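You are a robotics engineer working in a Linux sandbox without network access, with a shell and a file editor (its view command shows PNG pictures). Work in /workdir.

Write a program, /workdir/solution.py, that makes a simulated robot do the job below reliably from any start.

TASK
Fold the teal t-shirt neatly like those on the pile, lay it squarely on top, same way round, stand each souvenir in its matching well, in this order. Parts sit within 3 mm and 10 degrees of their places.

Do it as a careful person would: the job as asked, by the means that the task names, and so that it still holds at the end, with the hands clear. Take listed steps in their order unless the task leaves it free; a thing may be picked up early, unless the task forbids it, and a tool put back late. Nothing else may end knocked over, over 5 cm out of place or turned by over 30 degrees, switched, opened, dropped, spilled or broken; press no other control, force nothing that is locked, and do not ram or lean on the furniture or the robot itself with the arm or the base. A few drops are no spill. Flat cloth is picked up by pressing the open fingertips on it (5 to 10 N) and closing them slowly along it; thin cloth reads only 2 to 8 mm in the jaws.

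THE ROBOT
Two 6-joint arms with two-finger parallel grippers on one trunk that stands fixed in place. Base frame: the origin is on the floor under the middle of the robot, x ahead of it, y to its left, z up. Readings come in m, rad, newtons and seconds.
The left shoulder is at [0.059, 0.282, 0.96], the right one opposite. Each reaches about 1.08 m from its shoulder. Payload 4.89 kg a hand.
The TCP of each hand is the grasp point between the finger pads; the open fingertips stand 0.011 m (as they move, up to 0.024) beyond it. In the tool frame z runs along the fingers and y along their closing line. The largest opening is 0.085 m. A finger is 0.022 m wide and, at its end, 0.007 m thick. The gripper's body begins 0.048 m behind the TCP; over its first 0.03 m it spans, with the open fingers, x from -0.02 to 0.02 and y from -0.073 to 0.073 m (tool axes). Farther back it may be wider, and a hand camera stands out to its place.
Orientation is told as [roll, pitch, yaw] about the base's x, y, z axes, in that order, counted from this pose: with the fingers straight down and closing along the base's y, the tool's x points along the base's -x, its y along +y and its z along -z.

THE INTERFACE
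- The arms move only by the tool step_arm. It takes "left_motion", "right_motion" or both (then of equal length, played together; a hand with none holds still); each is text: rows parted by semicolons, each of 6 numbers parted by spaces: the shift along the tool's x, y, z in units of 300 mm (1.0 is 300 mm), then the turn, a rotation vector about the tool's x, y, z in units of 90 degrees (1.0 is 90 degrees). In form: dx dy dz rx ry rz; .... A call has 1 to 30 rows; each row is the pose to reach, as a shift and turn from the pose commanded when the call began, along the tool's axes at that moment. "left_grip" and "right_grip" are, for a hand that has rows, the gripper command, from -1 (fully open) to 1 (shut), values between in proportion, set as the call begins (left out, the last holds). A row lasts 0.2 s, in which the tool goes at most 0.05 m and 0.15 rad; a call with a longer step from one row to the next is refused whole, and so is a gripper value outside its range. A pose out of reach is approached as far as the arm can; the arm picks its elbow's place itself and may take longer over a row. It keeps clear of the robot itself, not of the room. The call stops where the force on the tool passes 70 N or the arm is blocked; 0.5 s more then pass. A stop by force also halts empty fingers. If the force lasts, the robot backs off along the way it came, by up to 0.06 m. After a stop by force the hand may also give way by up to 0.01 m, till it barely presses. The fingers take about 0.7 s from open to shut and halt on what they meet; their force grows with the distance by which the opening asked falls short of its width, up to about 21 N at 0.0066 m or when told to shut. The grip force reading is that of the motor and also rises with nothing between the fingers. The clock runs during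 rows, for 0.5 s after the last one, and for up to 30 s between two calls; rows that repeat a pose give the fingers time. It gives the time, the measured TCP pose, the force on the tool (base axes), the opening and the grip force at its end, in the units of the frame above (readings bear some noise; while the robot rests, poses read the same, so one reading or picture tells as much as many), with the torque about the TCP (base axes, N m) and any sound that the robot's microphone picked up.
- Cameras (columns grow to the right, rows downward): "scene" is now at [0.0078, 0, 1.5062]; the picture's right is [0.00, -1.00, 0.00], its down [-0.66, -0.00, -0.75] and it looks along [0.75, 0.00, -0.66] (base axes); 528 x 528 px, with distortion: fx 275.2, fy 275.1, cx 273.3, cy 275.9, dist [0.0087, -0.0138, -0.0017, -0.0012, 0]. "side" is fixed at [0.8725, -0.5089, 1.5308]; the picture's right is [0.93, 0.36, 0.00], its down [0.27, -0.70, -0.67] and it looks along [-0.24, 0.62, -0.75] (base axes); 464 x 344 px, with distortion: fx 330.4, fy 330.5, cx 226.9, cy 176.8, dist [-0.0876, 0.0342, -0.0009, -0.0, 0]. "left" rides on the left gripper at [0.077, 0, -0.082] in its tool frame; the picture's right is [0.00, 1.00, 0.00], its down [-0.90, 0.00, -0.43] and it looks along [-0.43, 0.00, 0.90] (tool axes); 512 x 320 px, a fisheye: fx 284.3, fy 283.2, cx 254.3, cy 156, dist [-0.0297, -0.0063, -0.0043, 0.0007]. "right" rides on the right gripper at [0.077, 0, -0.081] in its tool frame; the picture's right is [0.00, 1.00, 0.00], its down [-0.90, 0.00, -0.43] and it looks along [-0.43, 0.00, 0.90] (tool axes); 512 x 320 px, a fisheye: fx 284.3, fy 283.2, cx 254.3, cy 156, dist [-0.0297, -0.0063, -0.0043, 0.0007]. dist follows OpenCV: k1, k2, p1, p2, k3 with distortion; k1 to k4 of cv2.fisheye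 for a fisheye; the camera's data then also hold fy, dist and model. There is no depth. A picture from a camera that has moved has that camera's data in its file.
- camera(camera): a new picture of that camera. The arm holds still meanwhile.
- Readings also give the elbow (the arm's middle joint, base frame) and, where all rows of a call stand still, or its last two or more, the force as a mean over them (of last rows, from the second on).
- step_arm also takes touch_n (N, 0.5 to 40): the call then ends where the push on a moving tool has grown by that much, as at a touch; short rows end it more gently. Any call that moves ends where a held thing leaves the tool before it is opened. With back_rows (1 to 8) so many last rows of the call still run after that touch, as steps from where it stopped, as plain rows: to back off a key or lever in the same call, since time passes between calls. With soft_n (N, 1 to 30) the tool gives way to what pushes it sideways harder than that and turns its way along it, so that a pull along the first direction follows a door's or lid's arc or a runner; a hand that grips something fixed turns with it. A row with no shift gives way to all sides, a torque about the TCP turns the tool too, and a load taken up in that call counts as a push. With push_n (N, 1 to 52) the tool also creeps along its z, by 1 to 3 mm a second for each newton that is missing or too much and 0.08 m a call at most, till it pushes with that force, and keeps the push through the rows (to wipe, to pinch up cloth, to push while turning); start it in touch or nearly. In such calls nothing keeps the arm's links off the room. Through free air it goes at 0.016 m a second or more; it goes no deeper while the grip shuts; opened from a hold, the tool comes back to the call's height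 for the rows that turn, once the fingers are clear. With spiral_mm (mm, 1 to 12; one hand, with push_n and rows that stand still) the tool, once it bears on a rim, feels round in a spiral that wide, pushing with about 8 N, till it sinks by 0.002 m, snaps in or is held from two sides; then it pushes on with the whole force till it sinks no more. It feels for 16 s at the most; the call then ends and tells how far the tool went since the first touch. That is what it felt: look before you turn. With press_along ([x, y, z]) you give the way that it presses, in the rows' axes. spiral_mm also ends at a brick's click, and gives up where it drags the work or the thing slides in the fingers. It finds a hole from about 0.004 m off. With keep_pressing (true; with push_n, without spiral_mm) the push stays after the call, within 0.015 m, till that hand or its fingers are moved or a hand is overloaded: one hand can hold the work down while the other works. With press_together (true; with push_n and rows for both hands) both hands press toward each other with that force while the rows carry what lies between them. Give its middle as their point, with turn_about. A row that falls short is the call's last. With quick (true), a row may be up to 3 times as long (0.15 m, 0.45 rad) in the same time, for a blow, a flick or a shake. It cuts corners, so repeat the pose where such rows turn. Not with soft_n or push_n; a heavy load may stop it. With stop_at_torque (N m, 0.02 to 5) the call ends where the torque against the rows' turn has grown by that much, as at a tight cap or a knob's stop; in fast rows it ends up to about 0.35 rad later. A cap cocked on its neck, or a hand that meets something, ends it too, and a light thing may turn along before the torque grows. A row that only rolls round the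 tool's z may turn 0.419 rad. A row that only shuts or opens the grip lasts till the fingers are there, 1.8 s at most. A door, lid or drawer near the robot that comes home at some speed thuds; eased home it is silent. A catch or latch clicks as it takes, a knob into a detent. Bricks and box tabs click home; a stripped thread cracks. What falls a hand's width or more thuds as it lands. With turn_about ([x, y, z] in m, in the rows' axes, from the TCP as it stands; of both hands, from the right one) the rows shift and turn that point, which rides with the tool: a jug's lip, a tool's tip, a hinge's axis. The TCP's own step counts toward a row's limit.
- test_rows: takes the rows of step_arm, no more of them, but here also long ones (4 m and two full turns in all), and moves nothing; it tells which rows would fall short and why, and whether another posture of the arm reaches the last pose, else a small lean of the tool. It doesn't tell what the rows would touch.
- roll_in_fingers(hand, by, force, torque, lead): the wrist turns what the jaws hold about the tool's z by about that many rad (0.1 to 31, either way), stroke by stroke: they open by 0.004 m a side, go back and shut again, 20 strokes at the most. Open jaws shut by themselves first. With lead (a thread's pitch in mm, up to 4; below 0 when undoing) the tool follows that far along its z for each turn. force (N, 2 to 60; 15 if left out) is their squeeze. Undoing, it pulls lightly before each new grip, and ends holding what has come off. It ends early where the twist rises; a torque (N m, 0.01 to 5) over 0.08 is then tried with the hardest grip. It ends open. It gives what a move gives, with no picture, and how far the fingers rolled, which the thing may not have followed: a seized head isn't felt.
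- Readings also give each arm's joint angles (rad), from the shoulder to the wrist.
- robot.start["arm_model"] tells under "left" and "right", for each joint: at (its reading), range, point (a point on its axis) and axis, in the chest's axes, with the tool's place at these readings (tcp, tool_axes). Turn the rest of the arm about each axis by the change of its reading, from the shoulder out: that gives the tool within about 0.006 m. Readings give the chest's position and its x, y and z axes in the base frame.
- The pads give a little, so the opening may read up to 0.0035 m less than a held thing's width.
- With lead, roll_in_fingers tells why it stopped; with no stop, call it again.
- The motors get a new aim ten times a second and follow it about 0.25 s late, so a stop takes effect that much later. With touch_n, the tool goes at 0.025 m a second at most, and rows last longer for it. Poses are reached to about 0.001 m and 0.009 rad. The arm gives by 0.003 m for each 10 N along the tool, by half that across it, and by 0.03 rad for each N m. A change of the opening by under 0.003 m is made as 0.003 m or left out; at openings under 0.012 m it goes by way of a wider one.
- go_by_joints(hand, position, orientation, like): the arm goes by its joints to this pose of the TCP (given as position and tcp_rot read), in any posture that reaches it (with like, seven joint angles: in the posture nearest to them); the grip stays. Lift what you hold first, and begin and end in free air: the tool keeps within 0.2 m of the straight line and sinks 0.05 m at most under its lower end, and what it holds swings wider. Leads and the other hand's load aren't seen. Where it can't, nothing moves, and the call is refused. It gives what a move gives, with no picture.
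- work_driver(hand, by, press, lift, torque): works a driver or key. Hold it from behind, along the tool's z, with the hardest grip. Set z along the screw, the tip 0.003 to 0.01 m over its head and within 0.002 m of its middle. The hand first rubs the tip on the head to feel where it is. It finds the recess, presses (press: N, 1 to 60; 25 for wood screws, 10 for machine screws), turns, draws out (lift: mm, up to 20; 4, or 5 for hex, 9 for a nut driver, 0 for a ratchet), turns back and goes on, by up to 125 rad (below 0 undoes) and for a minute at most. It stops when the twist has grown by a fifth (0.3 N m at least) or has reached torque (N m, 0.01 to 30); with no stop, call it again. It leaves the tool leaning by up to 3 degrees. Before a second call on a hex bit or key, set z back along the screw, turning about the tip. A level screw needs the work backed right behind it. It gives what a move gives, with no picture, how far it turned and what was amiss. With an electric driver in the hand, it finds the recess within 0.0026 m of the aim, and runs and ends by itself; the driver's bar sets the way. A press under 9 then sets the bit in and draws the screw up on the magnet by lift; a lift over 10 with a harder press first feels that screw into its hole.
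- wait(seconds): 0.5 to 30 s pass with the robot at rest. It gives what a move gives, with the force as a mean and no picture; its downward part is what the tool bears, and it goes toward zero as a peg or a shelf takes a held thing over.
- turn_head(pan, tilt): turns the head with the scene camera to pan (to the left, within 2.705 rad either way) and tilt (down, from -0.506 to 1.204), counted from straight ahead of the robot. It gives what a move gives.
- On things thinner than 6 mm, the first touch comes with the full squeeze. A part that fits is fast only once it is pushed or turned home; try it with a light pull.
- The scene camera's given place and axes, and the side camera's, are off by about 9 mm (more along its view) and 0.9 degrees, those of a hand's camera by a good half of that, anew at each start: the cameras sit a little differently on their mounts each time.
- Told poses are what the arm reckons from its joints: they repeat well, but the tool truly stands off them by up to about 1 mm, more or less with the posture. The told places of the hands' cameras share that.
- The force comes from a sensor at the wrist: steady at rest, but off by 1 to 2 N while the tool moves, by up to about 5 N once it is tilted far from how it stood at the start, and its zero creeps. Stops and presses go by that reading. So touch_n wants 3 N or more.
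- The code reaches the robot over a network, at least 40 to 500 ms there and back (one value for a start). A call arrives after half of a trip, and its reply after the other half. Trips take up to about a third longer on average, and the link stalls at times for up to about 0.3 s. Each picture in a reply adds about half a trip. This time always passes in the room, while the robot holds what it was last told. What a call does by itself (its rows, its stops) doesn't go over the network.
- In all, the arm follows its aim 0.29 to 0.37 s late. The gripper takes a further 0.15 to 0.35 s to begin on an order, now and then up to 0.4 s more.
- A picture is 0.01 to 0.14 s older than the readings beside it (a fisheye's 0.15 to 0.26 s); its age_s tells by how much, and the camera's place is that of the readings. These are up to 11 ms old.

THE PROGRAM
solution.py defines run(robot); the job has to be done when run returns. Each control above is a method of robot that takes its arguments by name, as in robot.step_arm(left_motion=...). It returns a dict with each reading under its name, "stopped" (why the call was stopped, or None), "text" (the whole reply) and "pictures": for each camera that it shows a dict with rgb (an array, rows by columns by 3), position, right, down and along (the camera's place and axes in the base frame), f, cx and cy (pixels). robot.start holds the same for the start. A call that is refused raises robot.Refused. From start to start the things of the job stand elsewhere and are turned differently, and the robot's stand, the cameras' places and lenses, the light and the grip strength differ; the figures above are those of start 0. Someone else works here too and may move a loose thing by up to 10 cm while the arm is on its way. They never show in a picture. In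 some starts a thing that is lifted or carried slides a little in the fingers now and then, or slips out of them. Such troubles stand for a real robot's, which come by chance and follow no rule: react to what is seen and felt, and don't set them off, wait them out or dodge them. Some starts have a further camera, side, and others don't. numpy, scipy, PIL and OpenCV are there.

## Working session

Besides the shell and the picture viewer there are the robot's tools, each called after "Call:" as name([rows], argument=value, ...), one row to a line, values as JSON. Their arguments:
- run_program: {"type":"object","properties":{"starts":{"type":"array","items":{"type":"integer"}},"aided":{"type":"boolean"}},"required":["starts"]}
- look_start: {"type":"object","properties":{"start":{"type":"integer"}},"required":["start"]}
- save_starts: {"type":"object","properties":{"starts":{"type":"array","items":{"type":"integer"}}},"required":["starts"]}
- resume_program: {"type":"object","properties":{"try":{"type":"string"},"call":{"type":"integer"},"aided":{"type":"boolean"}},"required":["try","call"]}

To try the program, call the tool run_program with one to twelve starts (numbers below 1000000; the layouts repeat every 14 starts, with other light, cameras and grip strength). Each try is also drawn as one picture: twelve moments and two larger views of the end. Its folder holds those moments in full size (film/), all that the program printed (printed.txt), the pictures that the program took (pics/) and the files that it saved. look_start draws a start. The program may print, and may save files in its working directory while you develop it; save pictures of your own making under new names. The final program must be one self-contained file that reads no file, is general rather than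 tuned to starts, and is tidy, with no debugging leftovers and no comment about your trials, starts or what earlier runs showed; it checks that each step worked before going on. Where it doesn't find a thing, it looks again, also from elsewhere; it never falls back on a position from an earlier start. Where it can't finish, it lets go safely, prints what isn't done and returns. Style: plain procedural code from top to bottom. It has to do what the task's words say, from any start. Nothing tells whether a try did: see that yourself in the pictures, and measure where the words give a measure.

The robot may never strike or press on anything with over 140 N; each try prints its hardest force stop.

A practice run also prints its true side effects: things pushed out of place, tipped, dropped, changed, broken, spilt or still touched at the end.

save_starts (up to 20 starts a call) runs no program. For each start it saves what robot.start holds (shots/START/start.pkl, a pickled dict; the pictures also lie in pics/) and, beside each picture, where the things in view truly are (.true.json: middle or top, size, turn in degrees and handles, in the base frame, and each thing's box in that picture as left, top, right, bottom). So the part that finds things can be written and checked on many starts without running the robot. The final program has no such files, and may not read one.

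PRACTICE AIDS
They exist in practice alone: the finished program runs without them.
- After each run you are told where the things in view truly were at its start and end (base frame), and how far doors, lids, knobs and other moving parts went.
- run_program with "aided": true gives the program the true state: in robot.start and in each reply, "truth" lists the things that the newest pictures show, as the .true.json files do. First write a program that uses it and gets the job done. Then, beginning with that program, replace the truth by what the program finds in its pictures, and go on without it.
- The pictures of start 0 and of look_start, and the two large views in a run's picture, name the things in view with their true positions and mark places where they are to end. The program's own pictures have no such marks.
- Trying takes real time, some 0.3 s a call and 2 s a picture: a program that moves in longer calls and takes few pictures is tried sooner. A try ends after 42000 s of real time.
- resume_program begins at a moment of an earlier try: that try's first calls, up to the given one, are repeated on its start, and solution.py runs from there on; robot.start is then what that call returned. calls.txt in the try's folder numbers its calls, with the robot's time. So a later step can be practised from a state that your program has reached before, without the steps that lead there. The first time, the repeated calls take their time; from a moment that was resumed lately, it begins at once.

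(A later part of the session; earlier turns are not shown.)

View /workdir/v/b.png

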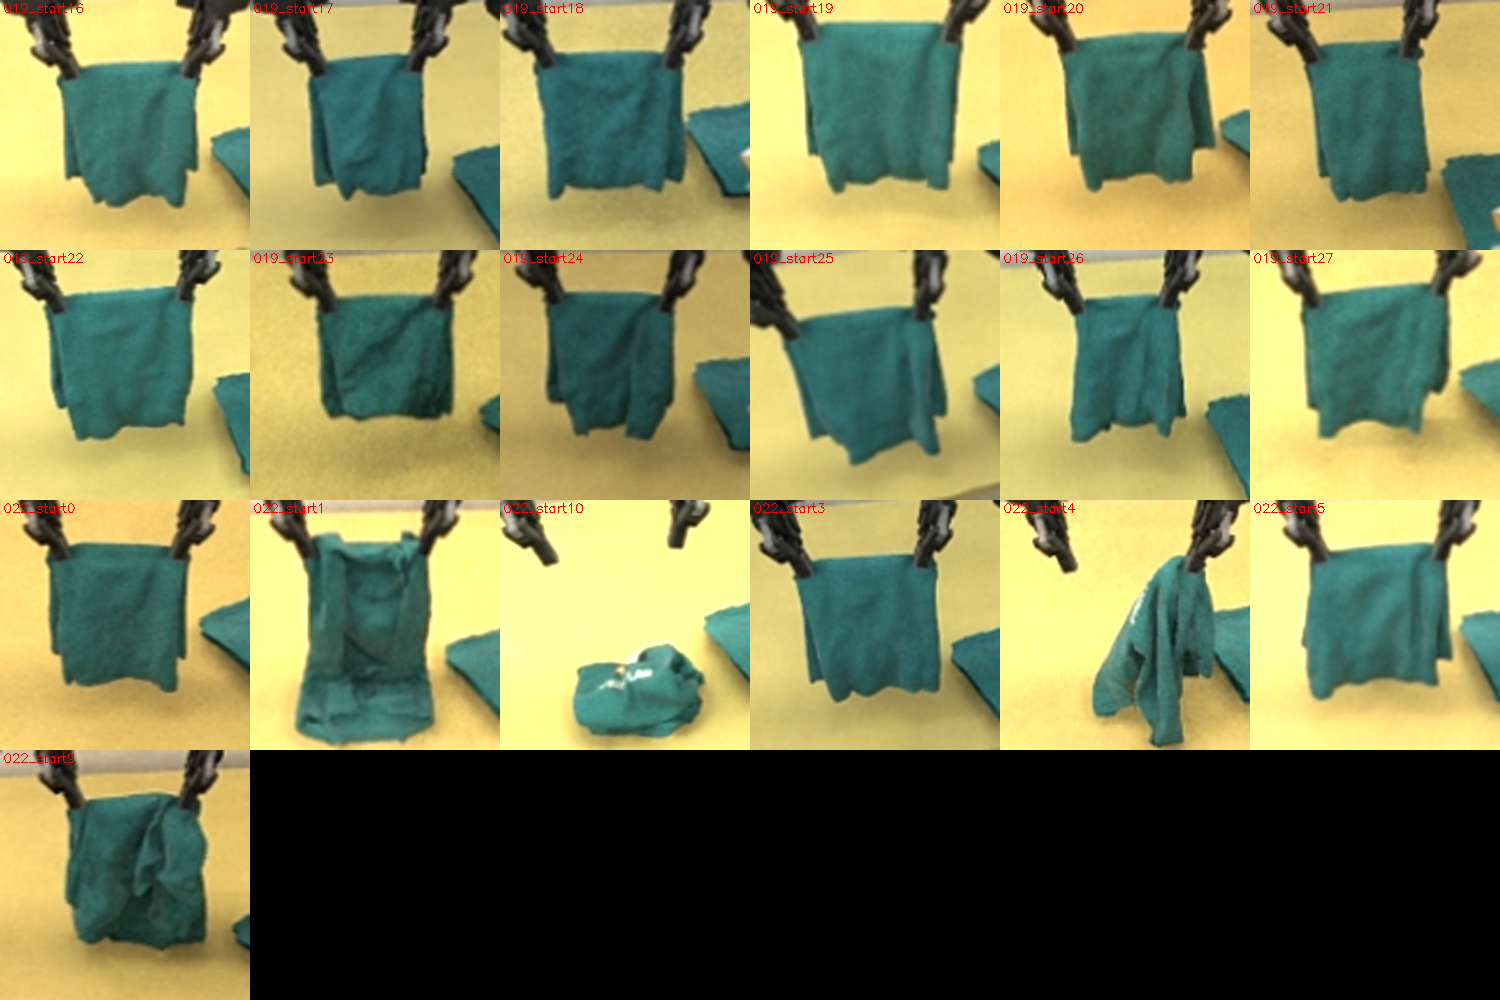

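View /workdir/v/a.png

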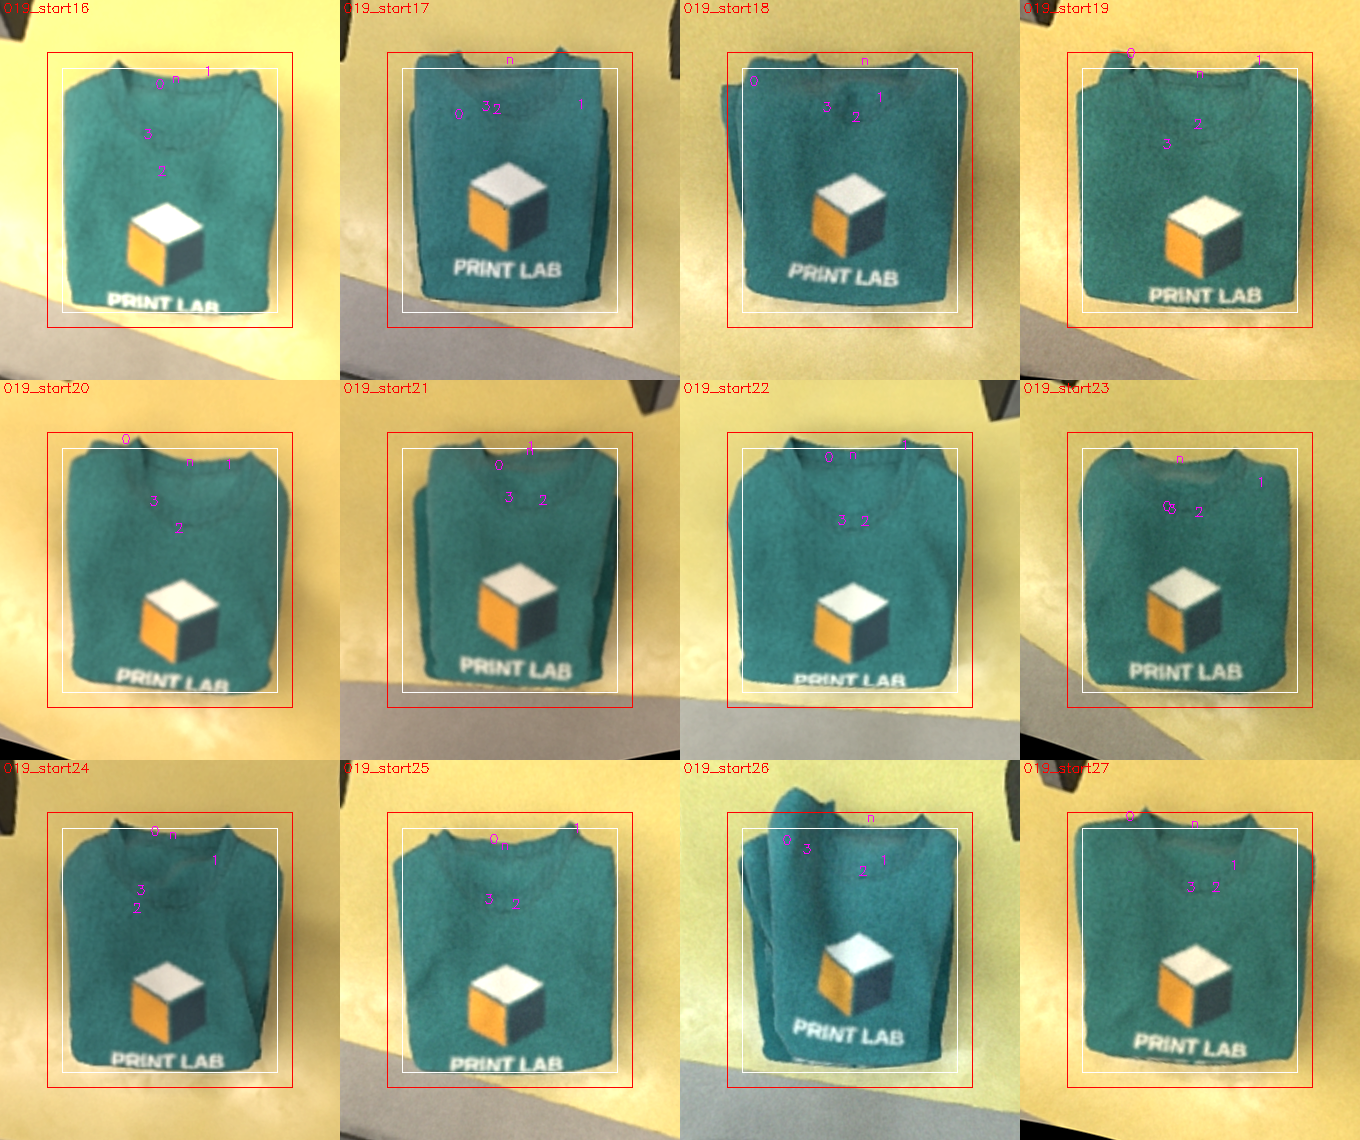

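```bash
cd /workdir; wc -l src/*.py
```

```text
  233 src/a_base.py
  175 src/b_vision.py
  236 src/c_things.py
  415 src/d_carry.py
  110 src/e_pile.py
  261 src/f_cloth.py
  232 src/g_fold.py
  103 src/h_job.py
   49 src/z_dev.py
 1814 total
```

```bash
cd /workdir; cat src/a_base.py src/f_cloth.py
```

```text
"""Fold the teal t-shirt, lay it on the pile and stand the souvenirs in their wells.

The middle of the table is cleared first. The shirt is opened out by its corners, laid face down
and folded with both hands. The pile is slid within reach of both hands for the packet, then pile
and stand go back where they were and the souvenirs are set into their wells.
"""
from itertools import product

import cv2
import numpy as np
from scipy.ndimage import binary_fill_holes
from scipy.spatial.transform import Rotation

HANDS = ('left', 'right')
OTHER = {'left': 'right', 'right': 'left'}
SIDE = {'left': 1, 'right': -1}
AHEAD, LEFT, UP = np.eye(3)
FINGERS_DOWN = np.diag([-1.0, 1.0, -1.0])
WIDE = 0.085
TABLE = 0.74

state = {}


class Setback(Exception):
    """A step did not work out."""


# ---------------------------------------------------------------- geometry

def vec(*values):
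    return np.array(values, float)


def unit(v):
    return np.asarray(v, float) / max(np.linalg.norm(v), 1e-12)


def dist(a, b):
    """Distance as seen from above."""
    return float(np.hypot(a[0] - b[0], a[1] - b[1]))


def level(p, z):
    return vec(p[0], p[1], z)


def heading(angle):
    return vec(np.cos(angle), np.sin(angle), 0)


def bearing(v):
    return float(np.arctan2(v[1], v[0]))


def wrap(angle, period=2 * np.pi):
    return (angle + period / 2) % period - period / 2


def spin(rotvec):
    return Rotation.from_rotvec(np.asarray(rotvec, float)).as_matrix()


def angle_between(a, b):
    return Rotation.from_matrix(a.T @ b).magnitude()


def down(yaw=0.0, tilt=0.0, roll=0.0):
    """Tool axes with the fingers down, tilted toward the heading `yaw` and closing across it."""
    return Rotation.from_euler('xyz', [roll, -tilt, yaw]).as_matrix() @ FINGERS_DOWN


def blend(a, b, share):
    turn = Rotation.from_matrix(a[1].T @ b[1]).as_rotvec()
    return a[0] + (b[0] - a[0]) * share, a[1] @ spin(turn * share)


def tip_depth(opening):
    """How far the fingertips stand beyond the TCP."""
    return np.sqrt(0.0572 ** 2 - (opening / 2 - 0.0054) ** 2) - 0.0328


def tips_at(point, axes, opening=0.0):
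    """The tool pose that puts the fingertips at a point."""
    return np.asarray(point, float) - axes[:, 2] * tip_depth(opening), axes


# ---------------------------------------------------------------- reach

def arm_base(hand):
    return vec(0.06, 0.42 * SIDE[hand], 0.96)


def outward(hand, p):
    return bearing(np.asarray(p) - arm_base(hand))


def posture(hand, p, axes):
    """Stretch of the two long links, the three wrist angles and the height of the forearm's end, with the elbow up."""
    s, z = -SIDE[hand], axes[:, 2]
    wrist = np.asarray(p) - 0.242 * z - arm_base(hand)
    swing = bearing(wrist) - np.arcsin(np.clip(s * 0.134 / np.hypot(wrist[0], wrist[1]), -1, 1))
    u, v = heading(swing), heading(swing + np.pi / 2)
    link = unit(np.cross(z, v))
    x, y = (wrist - 0.1 * link) @ u, wrist[2] - 0.1 * link[2]
    stretch = np.hypot(x, y)
    elbow = np.arccos(np.clip((stretch ** 2 - 0.425 ** 2 - 0.392 ** 2) / (2 * 0.425 * 0.392), -1, 1))
    shoulder = np.arctan2(x, y) - np.arctan2(0.392 * np.sin(elbow), 0.425 + 0.392 * np.cos(elbow))
    pitch = shoulder + elbow + np.arctan2(link[2], link @ u)
    roll = s * np.arctan2(np.cross(link, -axes[:, 0]) @ z, link @ -axes[:, 0])
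    return stretch, pitch, np.arccos(np.clip(s * z @ v, -1, 1)), roll, y + arm_base(hand)[2]


def reachable(hand, p, axes, limit=0.806):
    stretch, pitch, bend, roll, forearm = posture(hand, p, axes)
    joints_allow = -1.05 < pitch < 4.65 and 0.3 < bend < 2.84 and abs(roll) < 2.95
    return 0.2 < stretch < limit and joints_allow and forearm > TABLE + 0.11


def raised(hand, pose, z):
    """The pose lifted toward the height z as far as the arm reaches."""
    for height in np.arange(z, pose[0][2], -0.01):
        if posture(hand, level(pose[0], height), pose[1])[0] < 0.809:
            return level(pose[0], height), pose[1]
    return pose


def least_tilt(hand, tip, yaw, rise=0.04):
    """The least tilt toward the heading `yaw` with which the fingertips reach a place, or None."""
    for tilt in np.arange(0, 0.8, 0.04):
        if reachable(hand, *tips_at(tip + UP * rise, down(yaw, tilt))):
            return tilt
    return None


# ---------------------------------------------------------------- motion

def call(control, **arguments):
    reply = getattr(state['robot'], control)(**arguments)
    if 'left_position' in reply:
        state['reading'] = reply
    return reply


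def measured(hand):
    roll, pitch, yaw = state['reading'][hand + '_tcp_rot']
    return np.array(state['reading'][hand + '_position']), down(yaw, -pitch, roll)


def opening(hand):
    return state['reading'][hand + '_grip_width']


def force(hand):
    return np.array(state['reading'][hand + '_force'])


def aim(hand):
    """The pose that the hand was last sent to."""
    return state['aim'][hand]


def play(paths, grips=None, **options):
    """One call of step_arm through the given poses. Tells whether it ran to its end."""
    for hand, path in paths.items():
        origin, axes = aim(hand)
        rows = [np.r_[axes.T @ (p - origin) / 0.3, Rotation.from_matrix(axes.T @ r).as_rotvec() / (np.pi / 2)]
                for p, r in path]
        options[hand + '_motion'] = ';'.join(' '.join('%.5f' % value for value in row) for row in rows)
        if grips and hand in grips:
            options[hand + '_grip'] = float(np.clip(1 - 2 * grips[hand] / WIDE, -1, 1))
    reply = call('step_arm', **options)
    done = not reply['stopped'] and 'out of reach' not in reply['text']
    for hand, path in paths.items():
        kept = done and 'push_n' not in options and np.linalg.norm(measured(hand)[0] - path[-1][0]) < 0.02
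        state['aim'][hand] = path[-1] if kept else measured(hand)
    check_reply(reply, paths, done)  #D
    return done


def move(ways, speed=0.2, turn=0.7, grips=None, settle=0, **options):
    """Move hands together through poses (hand -> pose or list of poses), in m/s and rad/s."""
    ways = {hand: way if isinstance(way, list) else [way] for hand, way in ways.items()}
    paths = {hand: [aim(hand)] for hand in ways}
    for goals in zip(*ways.values()):
        legs = [(paths[hand][-1], goal) for hand, goal in zip(ways, goals)]
        seconds = max(max(np.linalg.norm(b[0] - a[0]) / speed, angle_between(a[1], b[1]) / turn) for a, b in legs)
        rows = int(np.ceil(seconds / 0.2 - 1e-4))
        for hand, (a, b) in zip(ways, legs):
            paths[hand] += [blend(a, b, (k + 1) / rows) for k in range(rows)]
    paths = {hand: (path[1:] or path) + path[-1:] * settle for hand, path in paths.items()}
    if speed > 0.24 or turn > 0.74:
        options['quick'] = True
    for first in range(0, len(next(iter(paths.values()))), 30):
        if not play({hand: path[first:first + 30] for hand, path in paths.items()}, grips, **options):
            return False
        grips = None
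    return True


def grip(grips, rows=3):
    return play({hand: [aim(hand)] * rows for hand in grips}, grips)


def travel(goals, height=0.86, grips=None, speed=0.35, settle=0):
    """Take hands to poses by going up, across and down, never rolling a wrist through its stop."""
    ways = {}
    for hand, goal in goals.items():
        start, end = raised(hand, aim(hand), height), raised(hand, goal, height)
        middle = blend(start, end, 0.5)
        rolls = [posture(hand, *blend(start, end, s))[3] for s in np.linspace(0, 1, 12)]
        if np.abs(np.diff(rolls)).max() > 2.0:
            middle = middle[0], middle[1] @ spin(UP * np.pi)
        ways[hand] = [start, within_reach(hand, middle), end, goal]
    done = move(ways, speed, 1.3, grips, settle)
    if settle:
        # At rest in free air the reading is the commanded pose; this drops what presses and stops have left over.
        for hand in goals: log('drift', hand, (measured(hand)[0] - aim(hand)[0]) * 1000, angle_between(measured(hand)[1], aim(hand)[1])) if np.linalg.norm(measured(hand)[0] - aim(hand)[0]) > 0.0015 else 0  #D
        state['aim'].update({hand: measured(hand) for hand in goals})
    return done


def within_reach(hand, pose):
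    """The pose drawn back toward the arm's base until the arm reaches it."""
    p, axes = pose
    while posture(hand, p, axes)[0] > 0.81 and dist(p, arm_base(hand)) > 0.5:
        p = p - heading(outward(hand, p)) * 0.01
    return p, axes


def rest_pose(hand):
    return vec(0.55, 0.42 * SIDE[hand], 1.03), down()


# ---------------------------------------------------------------- seeing and holding cloth

MIDDLE = -0.02
WORK_AREA = (0.46, 1.16, -0.34, 0.4)


def cloth_points(pictures, box=WORK_AREA, z=TABLE + 0.003):
    """The places that the shirt covers, each judged by the picture that sees it best."""
    votes = 0
    for picture in pictures:
        bare = (np.abs(picture['red']) < 0.15) & (np.abs(picture['blue']) < 0.25) & (picture['light'] > -1.0)
        view, places = top_view(picture, teal(picture) - 1.0 * bare, box, 0.002, z)
        votes = votes + view / np.linalg.norm(places - picture['position'], axis=-1) ** 6
    patches = blobs(morph(morph(votes > 0, cv2.MORPH_CLOSE, 3), cv2.MORPH_OPEN, 3), 100)
    if not patches:
        raise Setback('the shirt is not in view')
    return places[binary_fill_holes(patches[0])] * [1, 1, 0]


def look_at_cloth(x=0.78, y=MIDDLE):
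    """Pictures from both hands, side by side above a place."""
    travel({hand: within_reach(hand, (vec(x, y + SIDE[hand] * 0.15, 1.07), down(-SIDE[hand] * np.pi / 2, -0.08)))
            for hand in HANDS}, settle=2)
    return [photo(hand) for hand in HANDS]


def corner(points, way):
    """The cloth's farthest tip along a direction, and the direction from there into the cloth."""
    apart = np.linalg.norm(points - points[np.argmax(points @ way)], axis=1)
    tip = points[(apart < 0.015) & (points @ way > (points @ way).max() - 0.002)].mean(axis=0)
    return tip, unit(points[apart < 0.045].mean(axis=0) - tip)


def holds(hand):
    return 0.0008 < opening(hand) < 0.02


def tips(hand):
    p, axes = aim(hand)
    return p + axes[:, 2] * tip_depth(0)


def pinch_pose(hand, spot, across, gap, least=0.0):
    """The pose with the open fingertips on a spot, closing across a direction as nearly as the arm's reach allows."""
    out = outward(hand, spot)
    for share, tilt in product((1, 0.7, 0.4, 0), np.arange(least, 0.9, 0.04)):
        yaw = out + wrap(bearing(across) - out, np.pi) * share
        tip = level(spot, TABLE + 0.011 * np.sin(tilt)) + heading(yaw) * min(0.03 * tilt, 0.007)
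        p, axes = tips_at(tip, down(yaw, tilt), gap)
        if reachable(hand, p, axes) and reachable(hand, p + UP * 0.04, axes):
            return p, axes
    raise Setback('the shirt is out of reach')


def hover(poses, gap):
    above = {hand: (p + UP * 0.04, axes) for hand, (p, axes) in poses.items()}
    if not travel(above, 0.85, {hand: gap for hand in poses}, settle=2):
        raise Setback('the arms were held up')


def pinch(poses):
    """From just above, press the open fingertips on the cloth, close them and lift. Returns the hands that missed."""
    free = {hand: force(hand)[2] for hand in poses}
    move({hand: [(p + UP * z, axes) for z in (0.012, 0.004, -0.0007)] for hand, (p, axes) in poses.items()}, 0.15, settle=1)
    for _ in range(4):
        push = {hand: force(hand)[2] - free[hand] for hand in poses}
        log('press', np.array(list(push.values())), np.array([1000 * (aim(h)[0][2] - poses[h][0][2]) for h in push]))  #D
        if all(5 < value < 11 for value in push.values()):
            break
        move({hand: (aim(hand)[0] + UP * (push[hand] - 7.5) * 0.00035, aim(hand)[1]) for hand in poses}, settle=1)
    for rows in (3, 2, 2):
        grip({hand: 0.0 for hand in poses}, rows)
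        log('closed', {h: (opening(h), float(force(h)[2]), state['reading'][h + '_gripper_force']) for h in poses})  #D
        if all(opening(hand) < 0.007 for hand in poses):
            break
    move({hand: (aim(hand)[0] + UP * 0.015, aim(hand)[1]) for hand in poses}, 0.1)
    log('lifted', {h: opening(h) for h in poses})  #D
    return [hand for hand in poses if not holds(hand)]


def pinch_at(poses, gap):
    """Pinch the cloth at these poses; a hand that misses tries again."""
    for _ in range(3):
        hover(poses, gap)
        poses = {hand: poses[hand] for hand in pinch(poses)}
        if not poses:
            return
    raise Setback('cannot pinch the shirt')


def pinch_corners(corners, bite=0.014, gap=0.045):
    """Pinch tips of the cloth (hand -> tip and inward direction), each after a look from close by."""
    for attempt in range(3):
        hover({hand: pinch_pose(hand, tip + inward * bite, inward, gap) for hand, (tip, inward) in corners.items()}, gap)
        poses = {}
        for hand, (tip, inward) in corners.items():
            box = tip[0] - 0.07, tip[0] + 0.07, tip[1] - 0.07, tip[1] + 0.07
            tip = corner(cloth_points([photo(hand)], box), -inward)[0]
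            log('corner', hand, corners[hand][0], tip, inward); true_corner(tip)  #D
            corners[hand] = tip, inward
            poses[hand] = pinch_pose(hand, tip + inward * (bite + 0.005 * attempt), inward, gap)
        corners = {hand: corners[hand] for hand in pinch(poses)}
        if not corners:
            return
    raise Setback('cannot pinch the shirt')


def tipped(hand, tip, axes):
    """The pose with the shut fingertips at a place, tilted away from the arm's base as far as the reach needs."""
    for _ in range(20):
        if posture(hand, *tips_at(tip, axes))[0] > 0.803:
            axes = spin(heading(outward(hand, tip) - np.pi / 2) * 0.03) @ axes
    return tips_at(tip, axes)


def held_at(hand, tip, yaw, tilt):
    """The pose with the shut fingertips at a place, tilted at least so far and as far as the reach needs."""
    while tilt < 1.3 and posture(hand, *tips_at(tip, down(yaw, tilt)))[0] > 0.803:
        tilt += 0.03
    return tips_at(tip, down(yaw, tilt))


def both(x, height, width, inward, tilt, y=MIDDLE):
    """Poses of both hands abreast, turned toward each other."""
    return {hand: held_at(hand, vec(x, y + SIDE[hand] * width / 2, TABLE + height), -SIDE[hand] * inward, tilt) for hand in HANDS}


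def haul(steps, speed=0.22, settle=0):
    """Move hands that hold cloth through steps (hand -> pose), and check that they still hold it."""
    done = move({hand: [step[hand] for step in steps] for hand in steps[0]}, speed, 0.7, settle=settle)
    if not all(holds(hand) for hand in steps[0]):
        raise Setback('the shirt slipped out')
    if not done:
        raise Setback('the arms were held up')


def release(hands, gap=0.04):
    """Open the fingers and lift them off the cloth."""
    grip({hand: gap for hand in hands}, 2)
    move({hand: (aim(hand)[0] + UP * 0.03 - aim(hand)[1][:, 2] * 0.03, aim(hand)[1]) for hand in hands}, 0.15)


def draw_taut(x, height, least, most, inward, tilt):
    """Hold the shirt up and draw the hands apart till it pulls. Returns a width with a little slack."""
    haul([both(x, height, least, inward, tilt)], settle=2)
    log('before taut', least, force('left'), force('right'))  #D
    move(both(x, height, most, inward, tilt), 0.025, touch_n=3)
    log('taut', dist(tips('left'), tips('right')), force('left'), force('right'), opening('left'), opening('right'))  #D
    return dist(tips('left'), tips('right')) - 0.012


def lay_away(length, end, width, inward):
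    """Lay the shirt, hanging so long, on the table while the hands move away to x = end."""
    start = end - length - 0.03
    haul([both(start, length + 0.04, width, inward, 0.6)], settle=3)
    haul([both(start + length * share, length * (1 - share) + 0.03, width, inward, 0.6 - 0.3 * share) for share in (0, 0.5, 0.8, 1)]
         + [both(end, 0.014, width, inward, 0.3)], 0.2)


# ---------------------------------------------------------------- opening the shirt out

def pick_up(ways):
    """Pinch with the right hand the first tip of the shirt that it reaches, looking along these headings."""
    points = cloth_points(look_at_cloth(y=-0.1), (0.5, 1.16, -0.4, 0.4))
    for way in ways:
        tip, inward = corner(points, heading(way))
        if dist(tip, arm_base('right')) < 1.0 and tip[0] > state['near'] + 0.02:
            make_way('right')
            return pinch_corners({'right': (tip, inward)}, 0.02)
    raise Setback('the shirt is out of reach')


def string_out():
    """Hang the shirt from the right hand and lay it from right to left like a rope. Returns its two ends."""
    make_way('right')
    lift = held_at('right', level(tips('right'), TABLE + 0.25), 0.6, 0.5)
    haul([{'right': lift}, {'right': held_at('right', vec(0.78, -0.29, TABLE + 0.62), 0.6, 0.9)}], 0.24, settle=4)
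    rope = [(vec(0.78, -0.29, 0.57), 0.9), (vec(0.81, -0.03, 0.3), 0.7), (vec(0.83, 0.22, 0.04), 0.4), (vec(0.83, 0.25, 0.014), 0.4)]
    haul([{'right': held_at('right', tip + UP * TABLE, 0.7, tilt)} for tip, tilt in rope], 0.24)
    release(['right'])
    travel({'right': (vec(0.78, MIDDLE - 0.15, 1.07), down(1.2))})
    points = cloth_points(look_at_cloth())
    return {'left': corner(points, LEFT), 'right': corner(points, heading(-1.15))}


def near_corners(points):
    return {hand: corner(points, unit(LEFT * SIDE[hand] - AHEAD)) for hand in HANDS}


def shows_hem(points):
    """Whether the cloth ends toward the robot in a straight edge between two square corners, as wide as the hem."""
    left, right = (tip for tip, _ in near_corners(points).values())
    across, half = unit(left - right), dist(left, right) / 2
    aside, inward = np.abs((points - (left + right) / 2) @ across), (points - left) @ np.cross(across, UP)
    band = inward < 0.13
    inside = band & (inward > -0.02) & (aside < half + 0.035)
    filled, stray = (inside & (aside < half)).sum() * 0.002 ** 2 / (0.26 * half), (band & ~inside).sum() * 0.002 ** 2
    log('hem?', 2 * half, filled, stray * 1e4)  #D
    return 0.14 < half < 0.185 and filled > 0.9 and stray < 0.0009


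def shows_print(pictures, corners):
    """Whether the shirt, spread out with its hem at these corners, lies face up."""
    left, right = (tip for tip, _ in corners.values())
    across = unit(left - right)
    aside, inward = np.mgrid[-0.08:0.08:0.002, 0.19:0.33:0.002][..., None]
    places = level((left + right) / 2, TABLE + 0.004) + aside * across + inward * np.cross(across, UP)
    for picture in pictures:
        pixels = project(picture, places)
        red = sample(picture['rgb'][..., 0], pixels)
        if np.mean((red > 2.2 * np.median(red) + 20) & (sample(picture['blue'], pixels) > 0.2)) > 0.006:
            return True
    return False


def take_hem(side):
    """Lift the shirt by its tip on this side, lay it out by two tips till its hem shows, and hold it up by the hem.

    Returns how far apart the hands are.
    """
    pick_up(side * np.radians([90, 135, 180, -135, -90]))
    corners = string_out()
    for _ in range(3):
        apart = dist(corners['left'][0], corners['right'][0])
        log('tips', apart)  #D
        pinch_corners(corners, 0.018)
        width = draw_taut(0.78, 0.39, min(apart, 0.53) - 0.03, 0.58, 1.0, 0.5)
        if width < 0.42:
            break
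        DEV['tag'] = 'spread'  #D
        lay_away(0.35, state['near'] + 0.42, width, 0.6)
        release(HANDS)
        pictures = look_at_cloth()
        points = cloth_points(pictures)
        corners = near_corners(points)
        if shows_hem(points):
            if not shows_print(pictures, corners):
                raise Setback('the shirt lies the wrong way up')
            apart = dist(corners['left'][0], corners['right'][0])
            DEV['tag'] = 'hem'  #D
            pinch_corners(corners)
            haul([both(0.76, 0.25, apart - 0.035, 0.7, 0.4)])
            return draw_taut(0.7, 0.53, apart - 0.035, 0.34, 0.7, 0.7)
        other = min(HANDS, key=lambda hand: (corners[hand][0] - LEFT * MIDDLE) @ (LEFT * SIDE[hand] - AHEAD))
        corners[other] = corner(points, LEFT * SIDE[other])
    raise Setback('the shirt stays tangled')


def put_down():
    """Lower whatever the hands hold onto the middle of the table, clear of the pile, and let go."""
    hands = [hand for hand in HANDS if holds(hand)]
    width = min(dist(tips('left'), tips('right')), 0.26) * (len(hands) == 2)
    steps = [both(0.8, height, width, 0.6, 0.6, MIDDLE + 0.09 * ('home' in state)) for height in (0.42, 0.05)]
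    if len(hands) == 1:
        make_way(*hands)
    if hands:
        move({hand: [held_at(hand, level(tips(hand), TABLE + 0.42), -SIDE[hand] * 0.6, 0.6)] + [step[hand] for step in steps]
              for hand in hands})
    release(HANDS)
    state['top'] = PILE_TOP
```

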